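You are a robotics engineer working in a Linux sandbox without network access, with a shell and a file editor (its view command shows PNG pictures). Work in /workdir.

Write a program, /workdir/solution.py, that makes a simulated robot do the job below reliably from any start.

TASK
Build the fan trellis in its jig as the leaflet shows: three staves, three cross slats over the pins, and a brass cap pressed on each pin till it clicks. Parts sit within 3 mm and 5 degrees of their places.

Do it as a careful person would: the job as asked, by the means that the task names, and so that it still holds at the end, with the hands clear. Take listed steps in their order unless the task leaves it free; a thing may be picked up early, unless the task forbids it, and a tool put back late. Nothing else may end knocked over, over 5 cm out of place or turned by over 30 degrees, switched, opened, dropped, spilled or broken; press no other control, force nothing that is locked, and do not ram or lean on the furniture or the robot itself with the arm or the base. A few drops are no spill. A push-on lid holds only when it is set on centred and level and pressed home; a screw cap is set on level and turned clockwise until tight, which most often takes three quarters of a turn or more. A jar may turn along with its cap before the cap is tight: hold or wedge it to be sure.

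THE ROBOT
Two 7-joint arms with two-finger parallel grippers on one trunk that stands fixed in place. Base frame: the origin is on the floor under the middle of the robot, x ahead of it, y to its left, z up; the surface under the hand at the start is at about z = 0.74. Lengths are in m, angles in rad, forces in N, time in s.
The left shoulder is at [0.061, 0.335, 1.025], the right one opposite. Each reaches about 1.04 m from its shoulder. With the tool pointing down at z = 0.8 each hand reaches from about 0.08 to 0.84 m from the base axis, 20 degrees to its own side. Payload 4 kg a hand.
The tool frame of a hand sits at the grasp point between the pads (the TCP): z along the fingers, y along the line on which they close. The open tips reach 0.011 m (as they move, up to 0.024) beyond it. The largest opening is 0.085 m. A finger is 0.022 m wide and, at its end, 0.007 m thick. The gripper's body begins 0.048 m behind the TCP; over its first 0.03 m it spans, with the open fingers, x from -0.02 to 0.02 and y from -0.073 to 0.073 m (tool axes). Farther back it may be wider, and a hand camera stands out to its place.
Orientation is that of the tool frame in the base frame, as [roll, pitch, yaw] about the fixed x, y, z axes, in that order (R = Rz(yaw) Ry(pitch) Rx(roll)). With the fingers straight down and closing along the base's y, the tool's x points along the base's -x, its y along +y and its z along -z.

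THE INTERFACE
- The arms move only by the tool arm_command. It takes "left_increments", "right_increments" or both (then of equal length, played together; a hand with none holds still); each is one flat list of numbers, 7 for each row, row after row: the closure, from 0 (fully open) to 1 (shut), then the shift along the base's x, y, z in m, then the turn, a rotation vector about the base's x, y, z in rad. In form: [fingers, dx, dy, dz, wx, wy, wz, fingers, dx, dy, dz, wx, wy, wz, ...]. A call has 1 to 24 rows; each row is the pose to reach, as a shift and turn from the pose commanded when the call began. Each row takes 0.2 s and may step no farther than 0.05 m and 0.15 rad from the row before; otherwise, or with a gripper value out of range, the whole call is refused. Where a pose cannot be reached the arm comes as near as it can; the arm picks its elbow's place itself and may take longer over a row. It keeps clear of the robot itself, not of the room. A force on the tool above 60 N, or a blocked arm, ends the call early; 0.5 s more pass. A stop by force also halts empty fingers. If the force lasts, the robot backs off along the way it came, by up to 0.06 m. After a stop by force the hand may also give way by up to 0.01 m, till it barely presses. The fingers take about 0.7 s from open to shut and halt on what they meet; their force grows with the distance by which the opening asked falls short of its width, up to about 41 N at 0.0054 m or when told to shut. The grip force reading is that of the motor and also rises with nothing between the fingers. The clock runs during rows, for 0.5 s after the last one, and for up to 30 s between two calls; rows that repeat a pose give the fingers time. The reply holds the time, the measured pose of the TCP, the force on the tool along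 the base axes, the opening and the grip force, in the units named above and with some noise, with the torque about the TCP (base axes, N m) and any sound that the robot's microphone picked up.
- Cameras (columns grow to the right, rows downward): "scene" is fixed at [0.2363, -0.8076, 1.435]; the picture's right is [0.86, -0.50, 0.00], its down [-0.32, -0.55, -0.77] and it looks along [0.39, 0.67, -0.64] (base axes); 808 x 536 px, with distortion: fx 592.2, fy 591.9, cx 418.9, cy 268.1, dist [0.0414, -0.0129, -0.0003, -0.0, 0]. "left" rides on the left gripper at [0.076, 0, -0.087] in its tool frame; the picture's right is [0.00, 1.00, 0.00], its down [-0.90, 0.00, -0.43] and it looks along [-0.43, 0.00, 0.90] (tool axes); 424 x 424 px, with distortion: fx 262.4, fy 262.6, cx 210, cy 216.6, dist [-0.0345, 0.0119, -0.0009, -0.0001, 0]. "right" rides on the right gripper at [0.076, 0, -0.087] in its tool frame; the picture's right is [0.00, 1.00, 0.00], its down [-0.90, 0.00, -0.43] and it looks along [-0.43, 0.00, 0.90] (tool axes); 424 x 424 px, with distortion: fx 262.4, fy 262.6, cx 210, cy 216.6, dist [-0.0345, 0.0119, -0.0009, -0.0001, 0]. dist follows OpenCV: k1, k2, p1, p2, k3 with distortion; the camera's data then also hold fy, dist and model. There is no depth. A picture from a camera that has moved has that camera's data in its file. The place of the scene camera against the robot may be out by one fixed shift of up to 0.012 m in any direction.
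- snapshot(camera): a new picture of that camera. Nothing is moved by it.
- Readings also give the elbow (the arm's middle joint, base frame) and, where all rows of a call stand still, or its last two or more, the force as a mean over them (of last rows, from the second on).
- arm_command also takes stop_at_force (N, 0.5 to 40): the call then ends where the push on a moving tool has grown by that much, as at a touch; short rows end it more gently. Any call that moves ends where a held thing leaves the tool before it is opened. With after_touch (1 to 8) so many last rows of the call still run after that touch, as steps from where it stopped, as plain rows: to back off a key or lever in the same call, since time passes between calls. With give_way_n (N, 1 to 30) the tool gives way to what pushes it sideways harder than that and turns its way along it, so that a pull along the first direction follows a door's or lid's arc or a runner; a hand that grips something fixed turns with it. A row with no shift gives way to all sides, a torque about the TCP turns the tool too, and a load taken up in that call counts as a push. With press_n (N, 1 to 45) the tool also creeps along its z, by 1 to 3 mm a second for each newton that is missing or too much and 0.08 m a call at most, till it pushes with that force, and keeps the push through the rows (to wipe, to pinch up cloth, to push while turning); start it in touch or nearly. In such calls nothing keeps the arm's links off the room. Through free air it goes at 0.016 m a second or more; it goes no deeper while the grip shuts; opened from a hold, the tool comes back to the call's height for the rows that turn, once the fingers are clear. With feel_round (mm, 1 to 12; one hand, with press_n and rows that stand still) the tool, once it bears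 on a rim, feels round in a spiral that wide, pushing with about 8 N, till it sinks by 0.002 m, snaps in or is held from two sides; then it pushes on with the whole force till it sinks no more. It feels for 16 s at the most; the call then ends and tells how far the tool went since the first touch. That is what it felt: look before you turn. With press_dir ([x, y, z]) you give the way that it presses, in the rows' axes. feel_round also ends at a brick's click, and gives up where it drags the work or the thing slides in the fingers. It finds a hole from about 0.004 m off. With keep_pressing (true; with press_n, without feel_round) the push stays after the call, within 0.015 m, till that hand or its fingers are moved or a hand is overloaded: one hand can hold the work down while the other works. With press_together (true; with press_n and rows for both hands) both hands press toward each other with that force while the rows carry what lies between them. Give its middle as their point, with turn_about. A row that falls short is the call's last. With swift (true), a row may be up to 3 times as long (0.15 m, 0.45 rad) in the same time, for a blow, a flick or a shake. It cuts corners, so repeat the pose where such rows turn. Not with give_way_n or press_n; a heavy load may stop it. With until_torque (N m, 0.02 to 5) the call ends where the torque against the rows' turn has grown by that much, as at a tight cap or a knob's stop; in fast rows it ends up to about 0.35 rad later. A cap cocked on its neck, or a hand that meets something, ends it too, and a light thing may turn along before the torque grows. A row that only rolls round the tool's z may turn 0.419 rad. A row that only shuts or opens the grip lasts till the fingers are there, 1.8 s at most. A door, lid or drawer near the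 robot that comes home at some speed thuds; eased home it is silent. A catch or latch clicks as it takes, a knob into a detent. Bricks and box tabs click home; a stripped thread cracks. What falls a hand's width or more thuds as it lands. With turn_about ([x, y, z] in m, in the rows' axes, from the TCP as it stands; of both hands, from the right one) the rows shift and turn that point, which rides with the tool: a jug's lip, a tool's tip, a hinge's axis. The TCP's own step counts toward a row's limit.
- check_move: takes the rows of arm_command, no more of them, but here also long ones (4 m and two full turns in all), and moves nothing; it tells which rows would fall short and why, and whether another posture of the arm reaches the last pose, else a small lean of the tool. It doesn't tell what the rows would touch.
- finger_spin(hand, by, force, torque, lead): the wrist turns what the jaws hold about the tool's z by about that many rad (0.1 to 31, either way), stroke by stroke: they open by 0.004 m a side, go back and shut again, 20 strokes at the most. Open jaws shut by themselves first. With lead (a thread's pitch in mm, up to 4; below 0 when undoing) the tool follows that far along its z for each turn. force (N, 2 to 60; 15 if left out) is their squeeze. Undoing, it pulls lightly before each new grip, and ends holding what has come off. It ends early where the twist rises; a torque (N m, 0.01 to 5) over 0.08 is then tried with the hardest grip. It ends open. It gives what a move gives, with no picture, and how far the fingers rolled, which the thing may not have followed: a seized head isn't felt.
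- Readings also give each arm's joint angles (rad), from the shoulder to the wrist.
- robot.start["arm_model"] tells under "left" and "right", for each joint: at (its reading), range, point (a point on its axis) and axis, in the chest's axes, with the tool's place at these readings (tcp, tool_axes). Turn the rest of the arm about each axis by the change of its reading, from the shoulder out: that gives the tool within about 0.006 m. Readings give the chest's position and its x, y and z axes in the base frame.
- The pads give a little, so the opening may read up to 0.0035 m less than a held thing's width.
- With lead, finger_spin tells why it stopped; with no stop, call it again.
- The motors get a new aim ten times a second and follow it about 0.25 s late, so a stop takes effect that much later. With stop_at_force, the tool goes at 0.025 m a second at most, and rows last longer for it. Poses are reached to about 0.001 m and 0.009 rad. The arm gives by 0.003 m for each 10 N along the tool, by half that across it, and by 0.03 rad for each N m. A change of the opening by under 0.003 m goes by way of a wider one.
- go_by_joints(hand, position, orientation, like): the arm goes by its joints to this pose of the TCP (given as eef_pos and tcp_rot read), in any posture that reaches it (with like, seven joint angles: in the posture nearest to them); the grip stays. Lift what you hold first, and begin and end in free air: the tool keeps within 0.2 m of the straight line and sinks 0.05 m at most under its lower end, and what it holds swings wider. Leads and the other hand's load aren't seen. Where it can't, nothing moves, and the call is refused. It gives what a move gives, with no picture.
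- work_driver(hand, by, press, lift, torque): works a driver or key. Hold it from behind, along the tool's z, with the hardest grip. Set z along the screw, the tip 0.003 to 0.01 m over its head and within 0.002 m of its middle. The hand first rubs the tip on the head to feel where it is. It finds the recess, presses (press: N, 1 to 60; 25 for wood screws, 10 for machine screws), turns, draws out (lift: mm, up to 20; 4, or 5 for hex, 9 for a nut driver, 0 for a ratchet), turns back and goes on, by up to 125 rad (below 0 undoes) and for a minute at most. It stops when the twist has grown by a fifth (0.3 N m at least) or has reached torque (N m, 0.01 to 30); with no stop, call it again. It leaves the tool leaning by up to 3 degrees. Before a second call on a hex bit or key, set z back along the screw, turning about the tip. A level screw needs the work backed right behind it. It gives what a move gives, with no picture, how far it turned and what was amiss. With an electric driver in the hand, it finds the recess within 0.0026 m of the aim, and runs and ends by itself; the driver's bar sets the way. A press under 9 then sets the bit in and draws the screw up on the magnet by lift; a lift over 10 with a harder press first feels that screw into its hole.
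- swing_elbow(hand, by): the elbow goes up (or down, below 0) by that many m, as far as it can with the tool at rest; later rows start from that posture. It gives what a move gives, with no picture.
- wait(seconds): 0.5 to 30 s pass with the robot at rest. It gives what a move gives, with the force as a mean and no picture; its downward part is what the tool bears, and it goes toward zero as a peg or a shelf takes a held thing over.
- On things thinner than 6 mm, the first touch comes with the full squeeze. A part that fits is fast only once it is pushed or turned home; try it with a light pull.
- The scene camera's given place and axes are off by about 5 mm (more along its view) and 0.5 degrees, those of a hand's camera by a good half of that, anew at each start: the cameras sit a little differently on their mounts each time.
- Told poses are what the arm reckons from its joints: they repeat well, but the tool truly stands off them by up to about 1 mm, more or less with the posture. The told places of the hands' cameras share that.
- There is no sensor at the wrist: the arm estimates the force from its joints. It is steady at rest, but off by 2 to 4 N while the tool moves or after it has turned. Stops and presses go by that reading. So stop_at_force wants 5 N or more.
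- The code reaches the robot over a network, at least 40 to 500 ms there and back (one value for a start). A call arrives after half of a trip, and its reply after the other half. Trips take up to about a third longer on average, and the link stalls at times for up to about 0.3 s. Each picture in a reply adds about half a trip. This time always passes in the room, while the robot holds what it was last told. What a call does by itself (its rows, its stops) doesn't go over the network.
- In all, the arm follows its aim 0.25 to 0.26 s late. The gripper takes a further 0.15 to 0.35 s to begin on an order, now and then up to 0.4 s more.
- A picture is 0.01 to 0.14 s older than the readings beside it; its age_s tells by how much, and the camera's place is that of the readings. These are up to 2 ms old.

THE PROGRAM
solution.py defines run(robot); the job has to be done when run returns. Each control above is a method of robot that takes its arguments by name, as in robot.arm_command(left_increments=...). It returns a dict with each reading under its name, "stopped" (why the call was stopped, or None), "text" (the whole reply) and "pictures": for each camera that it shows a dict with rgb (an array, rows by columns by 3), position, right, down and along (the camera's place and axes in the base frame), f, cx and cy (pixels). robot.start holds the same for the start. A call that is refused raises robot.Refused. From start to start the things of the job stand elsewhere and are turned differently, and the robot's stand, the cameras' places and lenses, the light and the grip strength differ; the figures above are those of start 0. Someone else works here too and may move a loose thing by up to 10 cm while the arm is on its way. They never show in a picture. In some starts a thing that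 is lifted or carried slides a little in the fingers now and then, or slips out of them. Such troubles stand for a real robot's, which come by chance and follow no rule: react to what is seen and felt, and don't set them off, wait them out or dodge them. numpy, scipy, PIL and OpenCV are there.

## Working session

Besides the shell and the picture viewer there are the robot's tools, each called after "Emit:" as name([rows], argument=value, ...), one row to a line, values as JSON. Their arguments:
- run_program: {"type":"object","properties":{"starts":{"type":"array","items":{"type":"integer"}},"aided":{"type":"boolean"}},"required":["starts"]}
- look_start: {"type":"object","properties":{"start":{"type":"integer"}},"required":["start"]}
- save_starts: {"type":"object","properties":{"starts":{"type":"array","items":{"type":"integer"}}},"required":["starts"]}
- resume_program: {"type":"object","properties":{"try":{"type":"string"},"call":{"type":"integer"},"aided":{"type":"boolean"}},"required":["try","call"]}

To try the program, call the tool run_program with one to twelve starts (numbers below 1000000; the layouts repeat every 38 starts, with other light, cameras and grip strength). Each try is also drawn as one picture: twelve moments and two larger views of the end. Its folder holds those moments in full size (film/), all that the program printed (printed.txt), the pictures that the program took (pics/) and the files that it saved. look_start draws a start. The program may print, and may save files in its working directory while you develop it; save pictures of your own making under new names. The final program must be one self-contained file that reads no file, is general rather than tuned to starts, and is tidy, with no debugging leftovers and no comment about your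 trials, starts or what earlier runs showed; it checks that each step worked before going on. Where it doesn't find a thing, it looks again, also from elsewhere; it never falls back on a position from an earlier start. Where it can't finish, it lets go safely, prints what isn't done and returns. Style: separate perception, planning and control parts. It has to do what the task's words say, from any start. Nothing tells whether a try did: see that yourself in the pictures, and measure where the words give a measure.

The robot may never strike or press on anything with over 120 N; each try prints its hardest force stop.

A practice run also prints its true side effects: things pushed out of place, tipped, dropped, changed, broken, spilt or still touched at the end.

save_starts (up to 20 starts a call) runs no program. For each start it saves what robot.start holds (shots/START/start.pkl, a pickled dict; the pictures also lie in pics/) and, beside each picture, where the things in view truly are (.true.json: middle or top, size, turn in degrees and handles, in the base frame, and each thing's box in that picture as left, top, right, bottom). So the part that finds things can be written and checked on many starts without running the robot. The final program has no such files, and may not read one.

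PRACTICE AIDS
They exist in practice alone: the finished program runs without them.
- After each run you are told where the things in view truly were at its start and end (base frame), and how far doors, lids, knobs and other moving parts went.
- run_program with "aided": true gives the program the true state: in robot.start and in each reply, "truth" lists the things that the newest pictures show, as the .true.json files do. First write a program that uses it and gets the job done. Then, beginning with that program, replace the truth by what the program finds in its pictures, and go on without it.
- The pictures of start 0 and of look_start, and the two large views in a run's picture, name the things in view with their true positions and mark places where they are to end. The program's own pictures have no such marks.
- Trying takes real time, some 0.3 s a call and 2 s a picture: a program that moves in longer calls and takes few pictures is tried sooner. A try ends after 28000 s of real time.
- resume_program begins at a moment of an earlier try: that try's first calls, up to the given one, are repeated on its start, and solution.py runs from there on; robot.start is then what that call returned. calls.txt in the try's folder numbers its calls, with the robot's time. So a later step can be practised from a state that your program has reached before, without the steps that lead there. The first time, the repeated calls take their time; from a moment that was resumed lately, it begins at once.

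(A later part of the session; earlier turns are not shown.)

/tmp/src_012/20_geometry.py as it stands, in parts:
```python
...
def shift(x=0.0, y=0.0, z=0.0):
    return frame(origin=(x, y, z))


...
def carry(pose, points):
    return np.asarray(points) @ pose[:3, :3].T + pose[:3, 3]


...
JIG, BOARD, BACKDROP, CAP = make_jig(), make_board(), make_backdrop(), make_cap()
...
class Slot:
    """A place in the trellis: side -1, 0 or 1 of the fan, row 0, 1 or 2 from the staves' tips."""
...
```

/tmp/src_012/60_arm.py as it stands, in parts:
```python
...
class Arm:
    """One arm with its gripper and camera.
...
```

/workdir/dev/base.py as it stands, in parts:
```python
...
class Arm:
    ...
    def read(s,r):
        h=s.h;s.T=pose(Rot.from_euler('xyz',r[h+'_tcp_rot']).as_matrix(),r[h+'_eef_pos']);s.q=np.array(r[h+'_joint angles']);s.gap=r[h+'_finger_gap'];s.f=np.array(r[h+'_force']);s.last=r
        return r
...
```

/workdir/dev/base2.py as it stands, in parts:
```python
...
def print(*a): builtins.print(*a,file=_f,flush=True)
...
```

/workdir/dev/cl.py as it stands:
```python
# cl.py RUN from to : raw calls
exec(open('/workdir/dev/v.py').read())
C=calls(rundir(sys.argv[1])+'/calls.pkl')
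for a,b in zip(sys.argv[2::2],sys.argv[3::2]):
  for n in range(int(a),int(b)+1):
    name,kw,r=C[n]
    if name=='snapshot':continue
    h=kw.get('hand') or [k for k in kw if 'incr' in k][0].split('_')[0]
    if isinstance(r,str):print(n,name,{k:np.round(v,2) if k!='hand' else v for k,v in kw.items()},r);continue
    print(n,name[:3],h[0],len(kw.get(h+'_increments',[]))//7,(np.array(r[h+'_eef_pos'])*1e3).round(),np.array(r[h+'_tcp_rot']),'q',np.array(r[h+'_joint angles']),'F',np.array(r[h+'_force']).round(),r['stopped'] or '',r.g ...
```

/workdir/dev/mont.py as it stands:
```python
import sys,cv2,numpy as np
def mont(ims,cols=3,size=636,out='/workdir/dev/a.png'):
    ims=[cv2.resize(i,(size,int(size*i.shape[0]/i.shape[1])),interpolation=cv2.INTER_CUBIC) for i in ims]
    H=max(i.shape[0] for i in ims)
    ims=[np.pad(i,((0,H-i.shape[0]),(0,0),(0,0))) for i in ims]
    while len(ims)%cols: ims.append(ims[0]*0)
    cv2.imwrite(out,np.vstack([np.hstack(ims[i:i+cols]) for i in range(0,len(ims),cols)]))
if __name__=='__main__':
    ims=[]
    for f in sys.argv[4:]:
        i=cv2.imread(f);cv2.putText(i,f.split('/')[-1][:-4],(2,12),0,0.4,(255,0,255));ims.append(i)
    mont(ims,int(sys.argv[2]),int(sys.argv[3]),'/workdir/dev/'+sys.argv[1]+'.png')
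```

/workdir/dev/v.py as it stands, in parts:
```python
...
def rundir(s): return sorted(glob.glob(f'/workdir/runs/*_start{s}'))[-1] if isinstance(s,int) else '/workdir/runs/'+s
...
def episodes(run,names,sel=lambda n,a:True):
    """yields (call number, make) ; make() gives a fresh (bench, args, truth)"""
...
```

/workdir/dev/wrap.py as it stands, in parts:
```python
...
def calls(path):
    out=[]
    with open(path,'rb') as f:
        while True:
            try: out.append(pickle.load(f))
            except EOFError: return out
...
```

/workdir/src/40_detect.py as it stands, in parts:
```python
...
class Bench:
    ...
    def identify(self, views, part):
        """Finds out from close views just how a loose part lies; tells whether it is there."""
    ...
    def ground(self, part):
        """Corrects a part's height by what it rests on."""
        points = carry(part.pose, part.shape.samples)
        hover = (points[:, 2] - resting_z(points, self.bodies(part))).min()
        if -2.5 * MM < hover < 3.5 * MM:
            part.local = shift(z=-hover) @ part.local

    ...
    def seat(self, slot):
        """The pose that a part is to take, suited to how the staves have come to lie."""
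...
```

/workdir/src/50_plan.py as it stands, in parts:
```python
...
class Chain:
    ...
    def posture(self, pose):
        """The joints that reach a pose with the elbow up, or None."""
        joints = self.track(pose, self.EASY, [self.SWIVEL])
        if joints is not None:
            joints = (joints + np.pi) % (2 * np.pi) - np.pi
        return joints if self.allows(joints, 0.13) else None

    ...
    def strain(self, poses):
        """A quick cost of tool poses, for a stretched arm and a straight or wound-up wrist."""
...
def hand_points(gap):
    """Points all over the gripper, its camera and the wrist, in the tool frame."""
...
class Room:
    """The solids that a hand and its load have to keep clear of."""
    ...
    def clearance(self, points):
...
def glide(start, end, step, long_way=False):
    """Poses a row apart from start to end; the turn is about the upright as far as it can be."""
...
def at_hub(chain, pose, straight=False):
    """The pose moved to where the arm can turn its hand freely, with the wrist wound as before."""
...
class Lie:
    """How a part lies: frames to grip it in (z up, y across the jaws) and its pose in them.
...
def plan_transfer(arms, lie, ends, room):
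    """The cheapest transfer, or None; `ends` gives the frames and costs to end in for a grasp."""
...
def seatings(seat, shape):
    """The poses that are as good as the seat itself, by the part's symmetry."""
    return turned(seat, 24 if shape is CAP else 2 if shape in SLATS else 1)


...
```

Emit:
run_program(starts=[39,40,44,46,47,48,49,50,52,53,54,57], aided=true)

```text
start 39: the program ran to its end; ended at 904 s after 434 calls; force stops 0; side effects: none; picture: runs/013_start39/film.png
truly, at the start (base frame, m): white trellis jig middle [0.632, 0.058, 0.759], turned -84.0 degrees; pinned stave middle [0.648, 0.454, 0.764], turned -1.0 degrees; pinned stave middle [0.66, 0.385, 0.764], turned 0.0 degrees; notched stave middle [0.66, 0.325, 0.757], turned 0.0 degrees; short cross slat middle [0.702, -0.19, 0.761], turned -90.0 degrees; medium cross slat middle [0.703, -0.245, 0.761], turned -90.0 degrees; long cross slat middle [0.703, -0.3, 0.761], turned -90.0 degrees; brass dome cap middle [0.571, -0.393, 0.747], turned -98.0 degrees; brass dome cap middle [0.345, -0.106, 0.747], turned 43.0 degrees; brass dome cap middle [0.45, -0.151, 0.747], turned -146.0 degrees; brass dome cap middle [0.551, -0.346, 0.756], turned -63.0 degrees; brass dome cap middle [0.749, -0.367, 0.756], turned 110.0 degrees; brass dome cap middle [0.698, -0.151, 0.756], turned 150.0 degrees; trellis kit board middle [0.66, 0.04, 0.748], turned -90.0 degrees; trellis leaflet middle [0.94, -0.167, 0.873], turned -91.0 degrees
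truly, at the end (base frame, m): white trellis jig middle [0.632, 0.058, 0.759], turned -84.0 degrees; pinned stave middle [0.576, 0.055, 0.776], turned -98.0 degrees; pinned stave middle [0.688, 0.066, 0.776], turned -70.0 degrees; notched stave middle [0.633, 0.056, 0.769], turned -84.0 degrees; short cross slat middle [0.628, 0.099, 0.777], turned -84.0 degrees; medium cross slat middle [0.637, 0.022, 0.777], turned -84.0 degrees; long cross slat middle [0.644, -0.055, 0.777], turned -84.0 degrees; brass dome cap middle [0.56, -0.064, 0.789], turned 66.0 degrees; brass dome cap middle [0.582, 0.094, 0.789], turned 85.0 degrees; brass dome cap middle [0.702, 0.029, 0.789], turned -150.0 degrees; brass dome cap middle [0.571, 0.015, 0.789], turned -33.0 degrees; brass dome cap middle [0.729, -0.047, 0.789], turned 126.0 degrees; brass dome cap middle [0.675, 0.104, 0.789], turned 158.0 degrees; trellis kit board middle [0.66, 0.04, 0.748], turned -90.0 degrees
[47] notched stave: the notched stave has been moved
[434] The trellis is built.

start 40: the program ran to its end; ended at 3054 s after 1354 calls; force stops 0; side effects: none; picture: runs/013_start40/film.png
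truly, at the start (base frame, m): white trellis jig middle [0.579, 0.111, 0.759], turned 6.0 degrees; pinned stave middle [0.66, 0.265, 0.764], turned 0.0 degrees; pinned stave middle [0.615, 0.469, 0.763], turned -43.0 degrees; notched stave middle [0.66, 0.325, 0.757], turned 0.0 degrees; short cross slat middle [0.703, -0.19, 0.761], turned -90.0 degrees; medium cross slat middle [0.703, -0.245, 0.761], turned -90.0 degrees; long cross slat middle [0.703, -0.3, 0.761], turned -90.0 degrees; brass dome cap middle [0.424, -0.188, 0.747], turned 167.0 degrees; brass dome cap middle [0.522, -0.292, 0.756], turned 180.0 degrees; brass dome cap middle [0.809, -0.391, 0.747], turned -41.0 degrees; brass dome cap middle [0.417, -0.268, 0.747], turned 143.0 degrees; brass dome cap middle [0.555, -0.205, 0.756], turned -100.0 degrees; brass dome cap middle [0.445, -0.136, 0.747], turned -151.0 degrees; trellis kit board middle [0.66, 0.04, 0.748], turned -90.0 degrees
truly, at the end (base frame, m): white trellis jig middle [0.58, 0.111, 0.759], turned 6.0 degrees; pinned stave middle [0.573, 0.167, 0.776], turned 20.0 degrees; pinned stave middle [0.584, 0.055, 0.776], turned -8.0 degrees; notched stave middle [0.582, 0.112, 0.769], turned 6.0 degrees; short cross slat middle [0.539, 0.107, 0.777], turned 6.0 degrees; medium cross slat middle [0.617, 0.115, 0.777], turned -174.0 degrees; long cross slat middle [0.695, 0.122, 0.777], turned 6.0 degrees; brass dome cap middle [0.507, 0.121, 0.768], turned -121.0 degrees; brass dome cap middle [0.624, 0.049, 0.789], turned 137.0 degrees; brass dome cap middle [0.809, -0.391, 0.747], turned -41.0 degrees; brass dome cap middle [0.544, 0.06, 0.789], turned -169.0 degrees; brass dome cap middle [0.611, 0.18, 0.789], turned -55.0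 degrees; brass dome cap middle [0.535, 0.153, 0.789], turned -142.0 degrees; trellis kit board middle [0.66, 0.04, 0.748], turned -90.0 degrees
[213] left cap of the short slat: the left arm was stopped: INJECTED DROP
[255] left cap of the short slat: the left arm was stopped: INJECTED DROP
[330] left cap of the medium slat: the left arm was stopped: INJECTED DROP
[404] right cap of the short slat: the left arm was stopped: INJECTED DROP
[445] right cap of the short slat: the left arm was stopped: INJECTED DROP
[479] right cap of the short slat: no hand gets at the part
[516] right cap of the short slat: the cap has been moved
[616] right cap of the long slat: the right arm finds no way to its goal
[651] left cap of the long slat: no hand gets at the part
[689] right cap of the long slat: the right arm finds no way to its goal
[730] left cap of the long slat: the fingers did not close on the cap
[770] left cap of the long slat: the fingers did not close on the cap
[810] left cap of the long slat: the fingers did not close on the cap
[846] left cap of the long slat: no hand gets at the part
[887] left cap of the long slat: the fingers did not close on the cap
[924] right cap of the long slat: the right arm finds no way to its goal
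[964] left cap of the long slat: the fingers did not close on the cap
[1004] left cap of the long slat: the fingers did not close on the cap
[1045] left cap of the long slat: the fingers did not close on the cap
[1084] left cap of the long slat: the fingers did not close on the cap
[1120] right cap of the long slat: no hand gets at the part
[1154] right cap of the long slat: the cap is not where it was
[1193] right cap of the long slat: the right arm finds no way to its goal
[1232] right cap of the long slat: the fingers did not close on the cap
[1271] right cap of the long slat: the fingers did not close on the cap
[1312] right cap of the long slat: the fingers did not close on the cap
[1348] right cap of the long slat: no hand gets at the part
[1349] Not done: left cap of the long slat, right cap of the long slat

start 44: the program ran to its end; ended at 1129 s after 552 calls; force stops 0; side effects: none; picture: runs/013_start44/film.png
truly, at the start (base frame, m): white trellis jig middle [0.601, -0.009, 0.759], turned 116.0 degrees; pinned stave middle [0.71, 0.215, 0.764], turned 0.0 degrees; pinned stave middle [0.71, 0.335, 0.764], turned 0.0 degrees; notched stave middle [0.71, 0.275, 0.757], turned 0.0 degrees; short cross slat middle [0.752, -0.24, 0.761], turned -90.0 degrees; medium cross slat middle [0.752, -0.295, 0.761], turned -90.0 degrees; long cross slat middle [0.752, -0.35, 0.761], turned -90.0 degrees; brass dome cap middle [0.599, -0.389, 0.756], turned 125.0 degrees; brass dome cap middle [0.563, -0.448, 0.747], turned 131.0 degrees; brass dome cap middle [0.688, -0.418, 0.756], turned -4.0 degrees; brass dome cap middle [0.477, -0.256, 0.747], turned 15.0 degrees; brass dome cap middle [0.542, -0.343, 0.747], turned -136.0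 degrees; brass dome cap middle [0.841, -0.179, 0.756], turned 121.0 degrees; trellis kit board middle [0.71, -0.01, 0.748], turned -90.0 degrees
truly, at the end (base frame, m): white trellis jig middle [0.602, -0.009, 0.759], turned 116.0 degrees; pinned stave middle [0.552, -0.036, 0.776], turned 130.0 degrees; pinned stave middle [0.653, 0.013, 0.776], turned 102.0 degrees; notched stave middle [0.601, -0.008, 0.769], turned 116.0 degrees; short cross slat middle [0.619, -0.047, 0.777], turned -64.0 degrees; medium cross slat middle [0.585, 0.023, 0.777], turned -64.0 degrees; long cross slat middle [0.551, 0.092, 0.777], turned -64.0 degrees; brass dome cap middle [0.475, 0.056, 0.789], turned 179.0 degrees; brass dome cap middle [0.628, 0.13, 0.789], turned -102.0 degrees; brass dome cap middle [0.645, 0.052, 0.789], turned 61.0 degrees; brass dome cap middle [0.578, -0.067, 0.789], turned -121.0 degrees; brass dome cap middle [0.526, -0.006, 0.789], turned -107.0 degrees; brass dome cap middle [0.662, -0.026, 0.789], turned -119.0 degrees; trellis kit board middle [0.71, -0.01, 0.748], turned -90.0 degrees
[201] left cap of the short slat: the right arm was stopped: INJECTED DROP
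[279] left cap of the medium slat: the right arm was stopped: INJECTED DROP
[350] right cap of the short slat: the right arm was stopped: INJECTED DROP
[383] right cap of the medium slat: the cap is not where it was
[549] The trellis is built.

start 46: the program ran to its end; ended at 1899 s after 903 calls; force stops 0; side effects: none; picture: runs/013_start46/film.png
truly, at the start (base frame, m): white trellis jig middle [0.525, -0.034, 0.759], turned -1.0 degrees; pinned stave middle [0.549, 0.463, 0.755], turned 9.0 degrees; pinned stave middle [0.66, 0.335, 0.764], turned 0.0 degrees; notched stave middle [0.66, 0.275, 0.757], turned 0.0 degrees; short cross slat middle [0.703, -0.24, 0.761], turned -90.0 degrees; medium cross slat middle [0.703, -0.295, 0.761], turned -90.0 degrees; long cross slat middle [0.703, -0.35, 0.761], turned -90.0 degrees; brass dome cap middle [0.652, -0.499, 0.747], turned 176.0 degrees; brass dome cap middle [0.789, -0.075, 0.756], turned 161.0 degrees; brass dome cap middle [0.773, -0.384, 0.756], turned -49.0 degrees; brass dome cap middle [0.596, -0.243, 0.756], turned 40.0 degrees; brass dome cap middle [0.544, -0.317, 0.756], turned -141.0 degrees; brass dome cap middle [0.615, -0.493, 0.747], turned 13.0 degrees; trellis kit board middle [0.66, -0.01, 0.748], turned -90.0 degrees
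truly, at the end (base frame, m): white trellis jig middle [0.525, -0.033, 0.759], turned -1.0 degrees; pinned stave middle [0.522, -0.089, 0.776], turned -15.0 degrees; pinned stave middle [0.524, 0.022, 0.776], turned 13.0 degrees; notched stave middle [0.528, -0.033, 0.769], turned -1.0 degrees; short cross slat middle [0.484, -0.033, 0.777], turned -1.0 degrees; medium cross slat middle [0.562, -0.034, 0.777], turned 179.0 degrees; long cross slat middle [0.64, -0.035, 0.777], turned 179.0 degrees; brass dome cap middle [0.638, -0.12, 0.789], turned -120.0 degrees; brass dome cap middle [0.563, 0.032, 0.789], turned 155.0 degrees; brass dome cap middle [0.641, 0.05, 0.789], turned -23.0 degrees; brass dome cap middle [0.485, 0.013, 0.789], turned 51.0 degrees; brass dome cap middle [0.561, -0.099, 0.789], turned 58.0 degrees; brass dome cap middle [0.483, -0.079, 0.789], turned 51.0 degrees; trellis kit board middle [0.66, -0.01, 0.748], turned -90.0 degrees
[234] left cap of the medium slat: the right arm was stopped: INJECTED DROP
[309] right cap of the short slat: the right arm was stopped: stopped in row 10 (right hand): the held thing left the tool; the commanded pose is now the measured one
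[346] right cap of the medium slat: the cap is not where it was
[403] right cap of the short slat: the right arm was stopped: INJECTED DROP
[444] right cap of the short slat: the right arm was stopped: INJECTED DROP
[484] left cap of the long slat: the fingers did not close on the cap
[525] left cap of the long slat: the fingers did not close on the cap
[564] left cap of the long slat: the right arm was stopped: INJECTED DROP
[604] left cap of the long slat: the right arm was stopped: INJECTED DROP
[709] right cap of the medium slat: the right arm was stopped: stopped in row 14 (right hand): the held thing left the tool; the commanded pose is now the measured one
[767] right cap of the medium slat: the fingers did not close on the cap
[898] The trellis is built.

start 47: the program ran to its end; ended at 1695 s after 859 calls; force stops 0; side effects: none; picture: runs/013_start47/film.png
truly, at the start (base frame, m): white trellis jig middle [0.625, 0.04, 0.759], turned -90.0 degrees; pinned stave middle [0.634, 0.264, 0.764], turned 10.0 degrees; pinned stave middle [0.65, 0.455, 0.764], turned -10.0 degrees; notched stave middle [0.66, 0.325, 0.757], turned 0.0 degrees; short cross slat middle [0.703, -0.19, 0.761], turned -90.0 degrees; medium cross slat middle [0.703, -0.245, 0.761], turned -90.0 degrees; long cross slat middle [0.703, -0.3, 0.761], turned -90.0 degrees; brass dome cap middle [0.64, -0.351, 0.756], turned 3.0 degrees; brass dome cap middle [0.527, -0.3, 0.756], turned 19.0 degrees; brass dome cap middle [0.451, -0.27, 0.747], turned 97.0 degrees; brass dome cap middle [0.801, -0.156, 0.756], turned 40.0 degrees; brass dome cap middle [0.572, -0.233, 0.756], turned -96.0 degrees; brass dome cap middle [0.483, -0.21, 0.747], turned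 107.0 degrees; trellis kit board middle [0.66, 0.04, 0.748], turned -90.0 degrees
truly, at the end (base frame, m): white trellis jig middle [0.625, 0.04, 0.759], turned -90.0 degrees; pinned stave middle [0.682, 0.043, 0.776], turned -76.0 degrees; pinned stave middle [0.569, 0.043, 0.776], turned -104.0 degrees; notched stave middle [0.626, 0.038, 0.769], turned -90.0 degrees; short cross slat middle [0.625, 0.082, 0.777], turned -90.0 degrees; medium cross slat middle [0.626, 0.004, 0.777], turned -90.0 degrees; long cross slat middle [0.625, -0.073, 0.777], turned -90.0 degrees; brass dome cap middle [0.71, -0.073, 0.789], turned 32.0 degrees; brass dome cap middle [0.691, 0.004, 0.789], turned -24.0 degrees; brass dome cap middle [0.579, 0.082, 0.789], turned 105.0 degrees; brass dome cap middle [0.672, 0.082, 0.789], turned 130.0 degrees; brass dome cap middle [0.559, 0.005, 0.789], turned 139.0 degrees; brass dome cap middle [0.54, -0.073, 0.789], turned 130.0 degrees; trellis kit board middle [0.66, 0.04, 0.748], turned -90.0 degrees
[200] left cap of the short slat: the right arm was stopped: INJECTED DROP
[276] left cap of the short slat: the left arm was stopped: INJECTED DROP
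[347] left cap of the medium slat: the right arm was stopped: INJECTED DROP
[391] left cap of the medium slat: the fingers did not close on the cap
[431] left cap of the medium slat: the fingers did not close on the cap
[471] left cap of the medium slat: the cap has been moved
[546] left cap of the long slat: the right arm was stopped: INJECTED DROP
[579] right cap of the medium slat: the cap is not where it was
[652] right cap of the short slat: the left arm was stopped: INJECTED DROP
[687] right cap of the short slat: the cap is not where it was
[854] The trellis is built.

start 48: the program ran to its end; ended at 1275 s after 728 calls; force stops 0; side effects: none; picture: runs/013_start48/film.png
truly, at the start (base frame, m): white trellis jig middle [0.675, 0.09, 0.759], turned -90.0 degrees; pinned stave middle [0.71, 0.315, 0.764], turned 0.0 degrees; pinned stave middle [0.71, 0.435, 0.764], turned 0.0 degrees; notched stave middle [0.71, 0.375, 0.757], turned 0.0 degrees; short cross slat middle [0.753, -0.14, 0.761], turned -90.0 degrees; medium cross slat middle [0.753, -0.195, 0.761], turned -90.0 degrees; long cross slat middle [0.753, -0.25, 0.761], turned -90.0 degrees; brass dome cap middle [0.499, -0.093, 0.747], turned 175.0 degrees; brass dome cap middle [0.842, 0.084, 0.756], turned -94.0 degrees; brass dome cap middle [0.809, -0.106, 0.756], turned -41.0 degrees; brass dome cap middle [0.524, 0.079, 0.747], turned 90.0 degrees; brass dome cap middle [0.762, -0.284, 0.756], turned 134.0 degrees; brass dome cap middle [0.686, -0.361, 0.747], turned 115.0 degrees; trellis kit board middle [0.71, 0.09, 0.748], turned -90.0 degrees
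truly, at the end (base frame, m): white trellis jig middle [0.675, 0.09, 0.759], turned -90.0 degrees; pinned stave middle [0.732, 0.092, 0.776], turned -76.0 degrees; pinned stave middle [0.619, 0.093, 0.776], turned -104.0 degrees; notched stave middle [0.675, 0.089, 0.769], turned -90.0 degrees; short cross slat middle [0.676, 0.132, 0.777], turned -91.0 degrees; medium cross slat middle [0.676, 0.054, 0.777], turned -91.0 degrees; long cross slat middle [0.676, -0.024, 0.777], turned -91.0 degrees; brass dome cap middle [0.629, 0.132, 0.789], turned 132.0 degrees; brass dome cap middle [0.722, 0.131, 0.789], turned -61.0 degrees; brass dome cap middle [0.761, -0.024, 0.789], turned -70.0 degrees; brass dome cap middle [0.741, 0.053, 0.789], turned 92.0 degrees; brass dome cap middle [0.59, -0.023, 0.789], turned -168.0 degrees; brass dome cap middle [0.609, 0.054, 0.789], turned 152.0 degrees; trellis kit board middle [0.71, 0.09, 0.748], turned -90.0 degrees
[241] left cap of the medium slat: the right arm was stopped: INJECTED DROP
[285] left cap of the medium slat: the fingers did not close on the cap
[325] left cap of the medium slat: the left arm was stopped: INJECTED DROP
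[431] right cap of the short slat: the left arm was stopped: INJECTED DROP
[471] right cap of the short slat: the left arm was stopped: INJECTED DROP
[537] right cap of the medium slat: the cap has been moved
[572] right cap of the long slat: the cap is not where it was
[610] right cap of the medium slat: the right arm was stopped: INJECTED DROP
[723] The trellis is built.

start 49: the program ran to its end; ended at 1154 s after 577 calls; force stops 0; side effects: none; picture: runs/013_start49/film.png
truly, at the start (base frame, m): white trellis jig middle [0.625, 0.04, 0.759], turned -90.0 degrees; pinned stave middle [0.66, 0.265, 0.764], turned 0.0 degrees; pinned stave middle [0.687, 0.342, 0.764], turned 169.0 degrees; notched stave middle [0.628, 0.435, 0.757], turned 178.0 degrees; short cross slat middle [0.703, -0.19, 0.761], turned -90.0 degrees; medium cross slat middle [0.703, -0.245, 0.761], turned -90.0 degrees; long cross slat middle [0.703, -0.3, 0.761], turned -90.0 degrees; brass dome cap middle [0.769, -0.08, 0.756], turned -158.0 degrees; brass dome cap middle [0.451, -0.233, 0.747], turned 129.0 degrees; brass dome cap middle [0.572, -0.156, 0.756], turned 52.0 degrees; brass dome cap middle [0.422, -0.344, 0.747], turned 37.0 degrees; brass dome cap middle [0.612, -0.394, 0.747], turned 71.0 degrees; brass dome cap middle [0.554, -0.398, 0.747], turned 138.0 degrees; trellis kit board middle [0.66, 0.04, 0.748], turned -90.0 degrees
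truly, at the end (base frame, m): white trellis jig middle [0.625, 0.041, 0.759], turned -90.0 degrees; pinned stave middle [0.681, 0.044, 0.776], turned -76.0 degrees; pinned stave middle [0.569, 0.044, 0.776], turned -104.0 degrees; notched stave middle [0.625, 0.039, 0.769], turned -90.0 degrees; short cross slat middle [0.626, 0.083, 0.777], turned -91.0 degrees; medium cross slat middle [0.626, 0.006, 0.777], turned -90.0 degrees; long cross slat middle [0.626, -0.072, 0.777], turned -90.0 degrees; brass dome cap middle [0.672, 0.083, 0.789], turned -116.0 degrees; brass dome cap middle [0.71, -0.072, 0.789], turned -51.0 degrees; brass dome cap middle [0.691, 0.005, 0.789], turned -4.0 degrees; brass dome cap middle [0.579, 0.083, 0.789], turned 65.0 degrees; brass dome cap middle [0.54, -0.072, 0.789], turned 148.0 degrees; brass dome cap middle [0.559, 0.005, 0.789], turned -88.0 degrees; trellis kit board middle [0.66, 0.04, 0.748], turned -90.0 degrees
[269] left cap of the long slat: the right arm was stopped: INJECTED DROP
[311] left cap of the long slat: the right arm was stopped: INJECTED DROP
[369] left cap of the long slat: the right arm was stopped: INJECTED DROP
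[442] right cap of the short slat: the right arm was stopped: INJECTED DROP
[573] The trellis is built.

start 50: the program ran to its end; ended at 1297 s after 701 calls; force stops 0; side effects: none; picture: runs/013_start50/film.png
truly, at the start (base frame, m): white trellis jig middle [0.566, 0.1, 0.759], turned 19.0 degrees; pinned stave middle [0.71, 0.315, 0.764], turned 0.0 degrees; pinned stave middle [0.71, 0.435, 0.764], turned 0.0 degrees; notched stave middle [0.605, 0.371, 0.757], turned 10.0 degrees; short cross slat middle [0.752, -0.14, 0.761], turned -90.0 degrees; medium cross slat middle [0.752, -0.195, 0.761], turned -90.0 degrees; long cross slat middle [0.752, -0.25, 0.761], turned -90.0 degrees; brass dome cap middle [0.552, -0.202, 0.756], turned -161.0 degrees; brass dome cap middle [0.532, -0.266, 0.747], turned -102.0 degrees; brass dome cap middle [0.674, -0.348, 0.747], turned -4.0 degrees; brass dome cap middle [0.819, -0.29, 0.756], turned -28.0 degrees; brass dome cap middle [0.824, -0.042, 0.756], turned 55.0 degrees; brass dome cap middle [0.582, -0.107, 0.756], turned -105.0 degrees; trellis kit board middle [0.71, 0.09, 0.748], turned -90.0 degrees
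truly, at the end (base frame, m): white trellis jig middle [0.567, 0.1, 0.759], turned 19.0 degrees; pinned stave middle [0.546, 0.153, 0.776], turned 33.0 degrees; pinned stave middle [0.582, 0.046, 0.776], turned 5.0 degrees; notched stave middle [0.569, 0.101, 0.769], turned 19.0 degrees; short cross slat middle [0.527, 0.088, 0.777], turned 18.0 degrees; medium cross slat middle [0.601, 0.113, 0.777], turned 19.0 degrees; long cross slat middle [0.674, 0.137, 0.777], turned 19.0 degrees; brass dome cap middle [0.542, 0.043, 0.789], turned -110.0 degrees; brass dome cap middle [0.622, 0.05, 0.789], turned 133.0 degrees; brass dome cap middle [0.646, 0.218, 0.789], turned -2.0 degrees; brass dome cap middle [0.702, 0.057, 0.789], turned 13.0 degrees; brass dome cap middle [0.579, 0.175, 0.789], turned 66.0 degrees; brass dome cap middle [0.512, 0.131, 0.789], turned -74.0 degrees; trellis kit board middle [0.71, 0.09, 0.748], turned -90.0 degrees
[182] long slat: the right arm was stopped: stopped in row 9 (right hand): the held thing left the tool; the commanded pose is now the measured one
[222] long slat: the right arm was stopped: stopped in row 9 (right hand): the held thing left the tool; the commanded pose is now the measured one
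[293] left cap of the medium slat: the cap is not where it was
[333] left cap of the short slat: the right arm was stopped: INJECTED DROP
[486] right cap of the medium slat: the cap is not where it was
[594] left cap of the long slat: the right arm was stopped: INJECTED DROP
[633] left cap of the long slat: the left arm was stopped: INJECTED DROP
[698] The trellis is built.

start 52: the program ran to its end; ended at 1247 s after 725 calls; force stops 0; side effects: none; picture: runs/013_start52/film.png
truly, at the start (base frame, m): white trellis jig middle [0.653, -0.055, 0.759], turned -90.0 degrees; pinned stave middle [0.71, 0.165, 0.764], turned 0.0 degrees; pinned stave middle [0.764, 0.267, 0.764], turned 1.0 degrees; notched stave middle [0.655, 0.316, 0.757], turned -6.0 degrees; short cross slat middle [0.753, -0.29, 0.761], turned -90.0 degrees; medium cross slat middle [0.753, -0.345, 0.761], turned -90.0 degrees; long cross slat middle [0.753, -0.4, 0.761], turned -90.0 degrees; brass dome cap middle [0.488, -0.368, 0.747], turned -127.0 degrees; brass dome cap middle [0.632, -0.297, 0.756], turned 120.0 degrees; brass dome cap middle [0.818, -0.153, 0.756], turned 58.0 degrees; brass dome cap middle [0.44, -0.324, 0.747], turned 118.0 degrees; brass dome cap middle [0.674, -0.518, 0.747], turned 4.0 degrees; brass dome cap middle [0.6, -0.489, 0.747], turned -86.0 degrees; trellis kit board middle [0.71, -0.06, 0.748], turned -90.0 degrees
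truly, at the end (base frame, m): white trellis jig middle [0.653, -0.055, 0.759], turned -90.0 degrees; pinned stave middle [0.71, -0.051, 0.776], turned -75.0 degrees; pinned stave middle [0.597, -0.053, 0.776], turned -104.0 degrees; notched stave middle [0.654, -0.057, 0.769], turned -89.0 degrees; short cross slat middle [0.653, -0.014, 0.777], turned -89.0 degrees; medium cross slat middle [0.654, -0.091, 0.777], turned -89.0 degrees; long cross slat middle [0.655, -0.169, 0.777], turned -89.0 degrees; brass dome cap middle [0.606, -0.014, 0.789], turned 120.0 degrees; brass dome cap middle [0.72, -0.09, 0.789], turned -53.0 degrees; brass dome cap middle [0.699, -0.012, 0.789], turned 56.0 degrees; brass dome cap middle [0.74, -0.167, 0.789], turned 36.0 degrees; brass dome cap middle [0.569, -0.17, 0.789], turned 32.0 degrees; brass dome cap middle [0.587, -0.092, 0.789], turned 48.0 degrees; trellis kit board middle [0.71, -0.06, 0.748], turned -90.0 degrees
[237] left cap of the medium slat: the right arm was stopped: INJECTED DROP
[329] left cap of the long slat: the right arm was stopped: INJECTED DROP
[402] right cap of the short slat: the right arm was stopped: INJECTED DROP
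[443] right cap of the short slat: the right arm was stopped: INJECTED DROP
[483] right cap of the short slat: the right arm was stopped: INJECTED DROP
[521] right cap of the short slat: the fingers did not close on the cap
[612] right cap of the medium slat: the right arm was stopped: stopped in row 10 (right hand): the held thing left the tool; the commanded pose is now the measured one
[720] The trellis is built.

start 53: the program ran to its end; ended at 1326 s after 677 calls; force stops 0; side effects: none; picture: runs/013_start53/film.png
truly, at the start (base frame, m): white trellis jig middle [0.555, -0.002, 0.759], turned -2.0 degrees; pinned stave middle [0.504, 0.184, 0.764], turned -9.0 degrees; pinned stave middle [0.705, 0.393, 0.764], turned -1.0 degrees; notched stave middle [0.66, 0.275, 0.757], turned 0.0 degrees; short cross slat middle [0.703, -0.24, 0.761], turned -90.0 degrees; medium cross slat middle [0.703, -0.295, 0.761], turned -90.0 degrees; long cross slat middle [0.703, -0.35, 0.761], turned -90.0 degrees; brass dome cap middle [0.398, -0.168, 0.747], turned 13.0 degrees; brass dome cap middle [0.461, -0.268, 0.747], turned 79.0 degrees; brass dome cap middle [0.696, -0.178, 0.756], turned 177.0 degrees; brass dome cap middle [0.561, -0.272, 0.756], turned -5.0 degrees; brass dome cap middle [0.785, -0.203, 0.756], turned -148.0 degrees; brass dome cap middle [0.637, -0.195, 0.756], turned -20.0 degrees; trellis kit board middle [0.66, -0.01, 0.748], turned -90.0 degrees
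truly, at the end (base frame, m): white trellis jig middle [0.555, -0.002, 0.759], turned -2.0 degrees; pinned stave middle [0.555, 0.055, 0.776], turned 12.0 degrees; pinned stave middle [0.551, -0.058, 0.776], turned -16.0 degrees; notched stave middle [0.558, -0.002, 0.769], turned -2.0 degrees; short cross slat middle [0.514, 0.0, 0.777], turned -2.0 degrees; medium cross slat middle [0.591, -0.003, 0.777], turned -2.0 degrees; long cross slat middle [0.67, -0.006, 0.777], turned -2.0 degrees; brass dome cap middle [0.516, 0.047, 0.789], turned 37.0 degrees; brass dome cap middle [0.666, -0.091, 0.789], turned -63.0 degrees; brass dome cap middle [0.673, 0.08, 0.789], turned -145.0 degrees; brass dome cap middle [0.512, -0.047, 0.789], turned 6.0 degrees; brass dome cap middle [0.589, -0.069, 0.789], turned -146.0 degrees; brass dome cap middle [0.594, 0.063, 0.789], turned 22.0 degrees; trellis kit board middle [0.66, -0.01, 0.748], turned -90.0 degrees
[269] left cap of the long slat: the right arm was stopped: INJECTED DROP
[344] right cap of the short slat: the right arm was stopped: INJECTED DROP
[402] right cap of the short slat: the left arm was stopped: INJECTED DROP
[509] right cap of the long slat: the left arm was stopped: INJECTED DROP
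[569] right cap of the long slat: the right arm was stopped: INJECTED DROP
[608] right cap of the long slat: the fingers did not close on the cap
[672] The trellis is built.

start 54: the program ran to its end; ended at 1855 s after 978 calls; force stops 0; side effects: none; picture: runs/013_start54/film.png
truly, at the start (base frame, m): white trellis jig middle [0.625, 0.09, 0.759], turned -90.0 degrees; pinned stave middle [0.66, 0.315, 0.764], turned 0.0 degrees; pinned stave middle [0.677, 0.502, 0.764], turned 32.0 degrees; notched stave middle [0.66, 0.375, 0.757], turned 0.0 degrees; short cross slat middle [0.703, -0.14, 0.761], turned -90.0 degrees; medium cross slat middle [0.703, -0.195, 0.761], turned -90.0 degrees; long cross slat middle [0.703, -0.25, 0.761], turned -90.0 degrees; brass dome cap middle [0.407, -0.026, 0.747], turned -23.0 degrees; brass dome cap middle [0.792, -0.374, 0.747], turned -55.0 degrees; brass dome cap middle [0.472, -0.028, 0.747], turned -142.0 degrees; brass dome cap middle [0.49, -0.244, 0.747], turned 18.0 degrees; brass dome cap middle [0.748, -0.289, 0.756], turned 57.0 degrees; brass dome cap middle [0.525, -0.178, 0.756], turned 170.0 degrees; trellis kit board middle [0.66, 0.09, 0.748], turned -90.0 degrees
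truly, at the end (base frame, m): white trellis jig middle [0.626, 0.091, 0.759], turned -90.0 degrees; pinned stave middle [0.683, 0.094, 0.776], turned -76.0 degrees; pinned stave middle [0.57, 0.094, 0.776], turned -104.0 degrees; notched stave middle [0.626, 0.089, 0.769], turned -90.0 degrees; short cross slat middle [0.626, 0.133, 0.777], turned -90.0 degrees; medium cross slat middle [0.626, 0.055, 0.777], turned -90.0 degrees; long cross slat middle [0.626, -0.023, 0.777], turned -90.0 degrees; brass dome cap middle [0.712, -0.023, 0.789], turned -95.0 degrees; brass dome cap middle [0.56, 0.055, 0.789], turned -96.0 degrees; brass dome cap middle [0.673, 0.133, 0.789], turned -100.0 degrees; brass dome cap middle [0.58, 0.133, 0.789], turned 65.0 degrees; brass dome cap middle [0.67, -0.086, 0.756], turned -16.0 degrees; brass dome cap middle [0.692, 0.055, 0.789], turned -160.0 degrees; trellis kit board middle [0.66, 0.09, 0.748], turned -90.0 degrees; trellis leaflet middle [0.946, -0.052, 0.873], turned -90.0 degrees
[200] left cap of the short slat: the cap has been moved
[242] left cap of the short slat: the left arm was stopped: INJECTED DROP
[351] left cap of the long slat: the right arm was stopped: INJECTED DROP
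[391] left cap of the long slat: the fingers did not close on the cap
[434] left cap of the long slat: the right arm was stopped: INJECTED DROP
[544] right cap of the medium slat: the right arm was stopped: INJECTED DROP
[613] right cap of the long slat: the fingers did not close on the cap
[654] right cap of the long slat: the fingers did not close on the cap
[695] right cap of the long slat: the fingers did not close on the cap
[739] right cap of the long slat: the fingers did not close on the cap
[780] right cap of the long slat: the fingers did not close on the cap
[821] right cap of the long slat: the fingers did not close on the cap
[849] right cap of the long slat: there is no way to look at it closely
[891] right cap of the long slat: the fingers did not close on the cap
[933] right cap of the long slat: the fingers did not close on the cap
[973] right cap of the long slat: the fingers did not close on the cap
[974] Not done: right cap of the long slat

start 57: the program ran to its end; ended at 1225 s after 626 calls; force stops 0; side effects: none; picture: runs/013_start57/film.png
truly, at the start (base frame, m): white trellis jig middle [0.564, 0.148, 0.759], turned -102.0 degrees; pinned stave middle [0.66, 0.365, 0.764], turned 0.0 degrees; pinned stave middle [0.625, 0.467, 0.764], turned -4.0 degrees; notched stave middle [0.66, 0.425, 0.757], turned 0.0 degrees; short cross slat middle [0.703, -0.09, 0.761], turned -90.0 degrees; medium cross slat middle [0.703, -0.145, 0.761], turned -90.0 degrees; long cross slat middle [0.703, -0.2, 0.761], turned -90.0 degrees; brass dome cap middle [0.387, -0.079, 0.747], turned 180.0 degrees; brass dome cap middle [0.381, -0.023, 0.747], turned 109.0 degrees; brass dome cap middle [0.417, -0.214, 0.747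], turned -16.0 degrees; brass dome cap middle [0.607, -0.259, 0.756], turned 114.0 degrees; brass dome cap middle [0.762, 0.017, 0.756], turned 96.0 degrees; brass dome cap middle [0.617, -0.299, 0.747], turned -91.0 degrees; trellis kit board middle [0.66, 0.14, 0.748], turned -90.0 degrees
truly, at the end (base frame, m): white trellis jig middle [0.564, 0.148, 0.759], turned -102.0 degrees; pinned stave middle [0.621, 0.14, 0.776], turned -88.0 degrees; pinned stave middle [0.51, 0.162, 0.776], turned -116.0 degrees; notched stave middle [0.564, 0.147, 0.769], turned -102.0 degrees; short cross slat middle [0.574, 0.188, 0.777], turned -102.0 degrees; medium cross slat middle [0.558, 0.113, 0.777], turned -101.0 degrees; long cross slat middle [0.542, 0.037, 0.777], turned -101.0 degrees; brass dome cap middle [0.625, 0.02, 0.789], turned -177.0 degrees; brass dome cap middle [0.622, 0.1, 0.789], turned 148.0 degrees; brass dome cap middle [0.527, 0.198, 0.789], turned 87.0 degrees; brass dome cap middle [0.492, 0.126, 0.789], turned 151.0 degrees; brass dome cap middle [0.619, 0.18, 0.789], turned 67.0 degrees; brass dome cap middle [0.457, 0.054, 0.789], turned -39.0 degrees; trellis kit board middle [0.66, 0.14, 0.748], turned -90.0 degrees
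[299] right cap of the short slat: the left arm was stopped: INJECTED DROP
[365] right cap of the medium slat: the cap has been moved
[406] right cap of the medium slat: the right arm was stopped: INJECTED DROP
[474] right cap of the long slat: the right arm was stopped: INJECTED DROP
[515] right cap of the long slat: the right arm was stopped: INJECTED DROP
[555] right cap of the long slat: the fingers did not close on the cap
[622] The trellis is built.
```

```bash
cd /workdir; for r in runs/013*; do grep -B6 "did not close" $r/log.txt | grep -E "accept|grip|plan" | awk -v r=${r#runs/013_} '/accept/{a=$0} /plan/{p=$0} /grip/{sub(/.*accept cap/,"",a); sub(/.*plan/,"",p); print r,$0,a,p}'; done | cut -c1-170;  dev/lg 013_start40 610 616
```

```text
start40 [729 1543s] grip 0 [-1.5 2.6 4.3]  0.51 0.51 44.6 <cap e[-0.1 -0.4 -1.8] t2/0>  14.6 right 7.89 34 0.028 [-18.8 0.0 22.0]
start40 [769 1634s] grip 0 [-1.3 1.4 2.9]  0.62 0.66 68.9 <cap e[0.8 -0.3 0.4] t1/0>  14.7 right 7.89 34 0.028 [-18.8 0.0 22.0]
start40 [809 1725s] grip 0 [0.4 -1.8 2.3]  0.65 0.65 68.8 <cap e[-0.7 -0.1 -0.3] t1/0>  14.6 left 7.89 34 0.028 [-18.8 0.0 22.0]
start40 [886 1930s] grip 0 [-0.6 -0.4 0.5]  0.77 0.78 30.1 <cap e[-0.5 -0.8 0.0] t3/0>  19.4 left 13.9 34 0.028 [21.8 0.0 22.0]
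start40 [963 2115s] grip 0 [1.9 0.9 2.0]  0.69 0.69 20.4 <cap e[-0.6 -0.9 0.2] t3/0>  14.5 left 7.89 34 0.028 [-18.8 -0.0 22.0]
start40 [1003 2212s] grip 0 [-0.6 -2.3 2.4]  0.75 0.69 29.8 <cap e[0.3 0.1 -0.5] t2/0>  15.4 left 7.89 34 0.028 [18.8 0.0 22.0]
start40 [1044 2316s] grip 0 [-0.1 0.4 0.8]  0.81 0.78 44.8 <cap e[-0.2 -0.4 0.0] t1/0>  19.8 left 13.9 34 0.028 [21.8 0.0 22.0]
start40 [1083 2414s] grip 0 [-1.6 1.1 1.7]  0.71 0.64 48.6 <cap e[-0.2 0.5 0.2] t4/0>  14.6 right 7.89 34 0.028 [18.8 -0.0 22.0]
start40 [1231 2763s] grip 0 [0.9 1.3 2.0]  0.73 0.73 44.4 <cap e[-0.1 -0.4 0.2] t1/0>  15.2 left 7.89 34 0.028 [-18.8 -0.0 22.0]
start40 [1270 2855s] grip 0 [-0.7 2.2 2.7]  0.68 0.71 51.6 <cap e[0.1 -0.1 -0.1] t4/0>  14.5 right 7.89 34 0.028 [-18.8 0.0 22.0]
start40 [1311 2952s] grip 0 [-1.0 -1.8 1.6]  0.75 0.75 37.6 <cap e[0.1 -0.3 -0.3] t3/0>  15.4 left 7.89 34 0.028 [-18.8 -0.0 22.0]
start46 [483 1033s] grip 0 [1.0 0.4 1.0]  0.41 0.41 45 <cap e[-0.7 -0.3 -0.0] t2/0>  20.8 left 14.9 34 0.028 [-20.2 0.0 24.0]
start46 [524 1138s] grip 0 [-0.9 -1.7 2.3]  0.75 0.75 27.5 <cap e[-0.0 1.4 0.4] t1/0>  15.1 left 7.89 34 0.028 [18.8 0.0 22.0]
start46 [766 1635s] grip 0 [1.8 0.2 7.0]  0.75 0.75 27.5 <cap e[-0.0 1.4 0.4] t1/0>  15.1 left 7.89 34 0.028 [18.8 0.0 22.0]
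start47 [390 784s] grip 17.6 [-0.6 0.3 -0.1]  0.75 0.75 83.9 <cap e[0.3 0.6 0.4] t91/90>  5.15 left 3.19 26 0.021 [-9.6 0.0 19.6]
start47 [430 872s] grip 0 [1.4 -0.2 3.6]  0.58 0.45 55.6 <cap e[0.7 0.4 -0.4] t1/0>  16.1 right 7.89 34 0.028 [-18.8 0.0 22.0]
start48 [284 536s] grip 0 [0.7 -0.7 1.5]  0.54 0.54 48.2 <cap e[-1.7 0.1 0.8] t4/0>  13.6 left 7.89 34 0.028 [18.8 -0.0 22.0]
start52 [520 916s] grip 0 [0.2 0.0 3.0]  0.59 0.54 58.4 <cap e[0.2 -0.6 0.7] t2/0>  14.5 right 7.89 34 0.028 [18.8 -0.0 22.0]
start53 [607 1220s] grip 0 [0.3 -0.2 1.6]  0.72 0.57 60.7 <cap e[-0.2 0.0 -0.7] t1/0>  19.3 right 13.9 34 0.028 [21.8 -0.0 22.0]
start54 [390 707s] grip 0 [1.8 -2.0 3.6]  0.72 0.73 71.3 <cap e[0.7 1.6 2.5] t4/0>  6.74 right 5.89 34 0.028 [14.8 -0.0 22.0]
start54 [612 1098s] grip 0 [1.8 -2.2 4.4]  0.73 0.75 95 <cap e[0.2 1.4 2.1] t3/0>  6.52 right 5.89 34 0.028 [14.8 0.0 22.0]
start54 [653 1179s] grip 0 [-0.7 0.9 3.0]  0.55 0.52 70.3 <cap e[1.0 0.9 -0.3] t1/0>  15.1 right 7.89 34 0.028 [-18.8 0.0 22.0]
start54 [694 1270s] grip 0 [1.0 -2.1 1.9]  0.64 0.72 30 <cap e[-0.3 1.5 0.4] t1/0>  14.4 right 7.89 34 0.028 [18.8 0.0 22.0]
start54 [738 1374s] grip 0 [-0.7 0.8 2.2]  0.47 0.47 49.3 <cap e[-0.3 0.2 -1.0] t2/0>  19.2 right 13.9 34 0.028 [21.8 -0.0 22.0]
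start54 [779 1447s] grip 0 [0.5 -1.5 2.7]  0.73 0.72 92.5 <cap e[0.5 1.6 1.8] t2/0>  8.26 right 7.89 34 0.028 [18.8 0.0 22.0]
start54 [820 1536s] grip 0 [0.2 -2.2 3.1]  0.74 0.74 39.9 <cap e[0.8 -0.3 -0.4] t3/0>  14.9 left 7.89 34 0.028 [-18.8 -0.0 22.0]
start54 [890 1673s] grip 0 [-1.0 0.5 0.4]  0.58 0.68 45.9 <cap e[-0.4 1.1 0.7] t0/0>  19 right 13.9 34 0.028 [21.8 0.0 22.0]
start54 [932 1769s] grip 0 [-0.9 1.5 4.3]  0.44 0.44 49 <cap e[0.4 0.5 -0.9] t2/0>  15.5 right 7.89 34 0.028 [18.8 -0.0 22.0]
start54 [972 1851s] grip 0 [2.6 -1.1 4.7]  0.55 0.40 70 <cap e[0.4 1.9 -0.5] t1/0>  15.5 right 7.89 34 0.028 [-18.8 0.0 22.0]
start57 [554 1099s] grip 0 [-0.5 -1.1 2.5]  0.39 0.39 54 <cap e[0.7 1.1 0.2] t2/0>  14.3 left 7.89 34 0.028 [-18.8 0.0 22.0]
[613 1236s] accept cap 0.77 0.78 63.4 <cap e[0.2 -0.5 2.5] t3/0>
[613 1236s] plan 8.55 right 5.89 34 0.028 [14.8 0.0 22.0]
[616 1259s] SAY right cap of the long slat: the right arm finds no way to its goal
```

```bash
cd /workdir; dev/lg 013_start54 605 613 | grep -v "slat?\|review\|in slot"; dev/lg 013_start54 645 654 | grep -v "slat?\|review\|in slot"; python dev/cl.py 013_start54 608 613; python - <<'EOF'
exec(open('/workdir/dev/v.py').read())
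C=calls(rundir('013_start54')+'/calls.pkl')
for n in (609,611,612,613,648,650,652,653,654,689):
    r=C[n][2];print(n,C[n][0],[(t['centre'],t['tilt']) for t in r.get('truth') or [] if 'cap' in t['name'] and t['centre'][2]<.785])
EOF
```

```text
[607 1085s] accept cap 0.72 0.74 47.2 <cap e[0.3 1.5 2.4] t3/0>
[607 1085s] plan 6.52 right 5.89 34 0.028 [14.8 0.0 22.0]
[609 1094s] accept cap 0.73 0.75 95 <cap e[0.2 1.4 2.1] t3/0>
[611 1097s] down [-0.2 0.2 0.4]
[612 1098s] grip 0 [1.8 -2.2 4.4]
[613 1100s] SAY right cap of the long slat: the fingers did not close on the cap
[648 1159s] track 0.79 0.82 0.88 <jig e[0.6 0.9 -0.3] t0/0>
[648 1159s] accept cap 0.56 0.69 25.7 <cap e[0.8 0.8 -0.3] t1/0>
[648 1159s] plan 15.1 right 7.89 34 0.028 [-18.8 0.0 22.0]
[648 1159s] plan 15.1 right 7.89 34 0.028 [-18.8 0.0 22.0]
[650 1174s] accept cap 0.55 0.52 70.3 <cap e[1.0 0.9 -0.3] t1/0>
[652 1178s] down [-0.8 0.3 -0.3]
[653 1179s] grip 0 [-0.7 0.9 3.0]
[654 1181s] SAY right cap of the long slat: the fingers did not close on the cap
608 arm r 17 [ 669. -100.  818.] [-3.14  0.6  -1.57] q [ 0.    1.01 -0.18  1.18 -0.54  0.97 -1.35] F [ 1. -1. -0.]   
610 arm r 1 [ 669. -100.  818.] [-3.14  0.6  -1.57] q [ 0.    1.01 -0.18  1.18 -0.54  0.97 -1.35] F [ 1. -2. -0.]   
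611 arm r 8 [ 669. -100.  781.] [ 3.14  0.59 -1.57] q [ 0.01  1.06 -0.18  1.18 -0.55  0.92 -1.32] F [ 0. -2. -0.]   
612 arm r 1 [ 671. -103.  785.] [-3.14  0.59 -1.57] q [ 0.    1.06 -0.18  1.18 -0.55  0.92 -1.32] F [ 0. -5.  3.]   
613 arm r 1 [ 671. -103.  785.] [-3.14  0.59 -1.57] q [ 0.    1.06 -0.18  1.18 -0.55  0.92 -1.32] F [-0. -2. -3.]   
609 snapshot [([0.669, -0.087, 0.756], 0)]
611 arm_command [([0.669, -0.087, 0.756], 0)]
612 arm_command [([0.67, -0.087, 0.756], 0)]
613 arm_command [([0.67, -0.087, 0.756], 0)]
648 snapshot [([0.67, -0.087, 0.756], 0)]
650 snapshot [([0.67, -0.087, 0.756], 0)]
652 arm_command [([0.67, -0.087, 0.756], 0)]
653 arm_command [([0.67, -0.087, 0.756], 0)]
654 arm_command [([0.67, -0.087, 0.756], 0)]
689 snapshot [([0.67, -0.087, 0.756], 0)]
```

```bash
cd /workdir; python dev/cl.py 013_start40 612 617; python - <<'EOF'
exec(open('/workdir/dev/v.py').read())
C=calls(rundir('013_start40')+'/calls.pkl')
class R: start=C[0][2]
arms=[Arm(R,h) for h in('left','right')]
n,make=next(episodes('013_start40','identify',lambda n,a:n==613));B,(v,p),T=make();B.identify(v,p);B.ground(p)
lie,room=Lie(p),Room(B,p);seats=seatings(B.seat(Slot(CAP,-1,2)),CAP)
t=plan_transfer(arms,lie,lambda g:(seats,0),room);a=t.arm;goal=shift(z=.037)@t.start@t.grasp.tool
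print(t.cost,goal,a.chain.posture(goal),a.chain.strain(goal));room=Room(B);pts=hand_points(.05)
for dz in (0,.01,.02,.03,.05,.08):print(dz,room.clearance(carry(shift(z=dz)@goal,pts)),carry(shift(z=dz)@goal,pts)[:,2].min(),room.travel_z,a.chain.posture(shift(z=dz)@goal))
hub=at_hub(a.chain,goal,True);print([round(room.clearance(carry(q,pts))*1e3) for q in glide(hub,shift(z=.03)@goal,.045)])
EOF
```

```text
612 arm r 18 [ 801. -389.  872.] [3.14 0.15 2.79] q [-0.15  1.19 -0.45  0.46  0.47  1.4   2.74] F [1. 0. 1.]   
614 arm r 12 [ 500. -249.  930.] [-3.14  0.    3.05] q [-0.23  0.52 -0.62  1.67  0.34  1.06  2.56] F [1. 1. 0.]   
615 go_ r 0 [ 500. -250.  929.] [-3.14 -0.    3.06] q [ 0.16  0.44 -0.02  1.68  0.01  1.02  2.87] F [0. 0. 2.]   
616 go_ r 0 [ 499. -250.  930.] [-3.14  0.   -1.81] q [ 0.2   0.44  0.03  1.69 -0.02  1.01 -1.97] F [ 2. -0.  1.]   
617 arm r 18 [ 400. -570.  919.] [-3.14  0.    0.  ] q [-0.81  0.41 -0.27  1.79  0.13  0.95  0.49] F [ 2. -2.  0.]   
8.552819613097116 [[-0.41 -0.87  0.28  0.8 ]
 [-0.72  0.5   0.48 -0.4 ]
 [-0.56  0.   -0.83  0.81]
 [ 0.    0.    0.    1.  ]] [-0.33  1.22  0.    0.68 -0.63  1.19 -1.53] 0.7941707329947012
0 0.007943927839533238 0.7856564570234165 0.8276566416478011 [-0.33  1.22  0.    0.68 -0.63  1.19 -1.53]
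0.01 0.007943612467799843 0.7956564570234165 0.8276566416478011 [-0.33  1.21  0.    0.68 -0.63  1.2  -1.54]
0.02 0.007943297096066448 0.8056564570234165 0.8276566416478011 [-0.33  1.2   0.    0.67 -0.63  1.21 -1.55]
0.03 0.007942981724333054 0.8156564570234165 0.8276566416478011 [-0.33  1.19  0.    0.67 -0.62  1.23 -1.57]
0.05 0.007942350980866375 0.8356564570234165 0.8276566416478011 [-0.33  1.17  0.    0.65 -0.61  1.26 -1.59]
0.08 0.00794140486566619 0.8656564570234164 0.8276566416478011 [-0.33  1.14  0.    0.61 -0.6   1.32 -1.63]
[12, 12, 12, 12, 12, 12, 12, 8]
```

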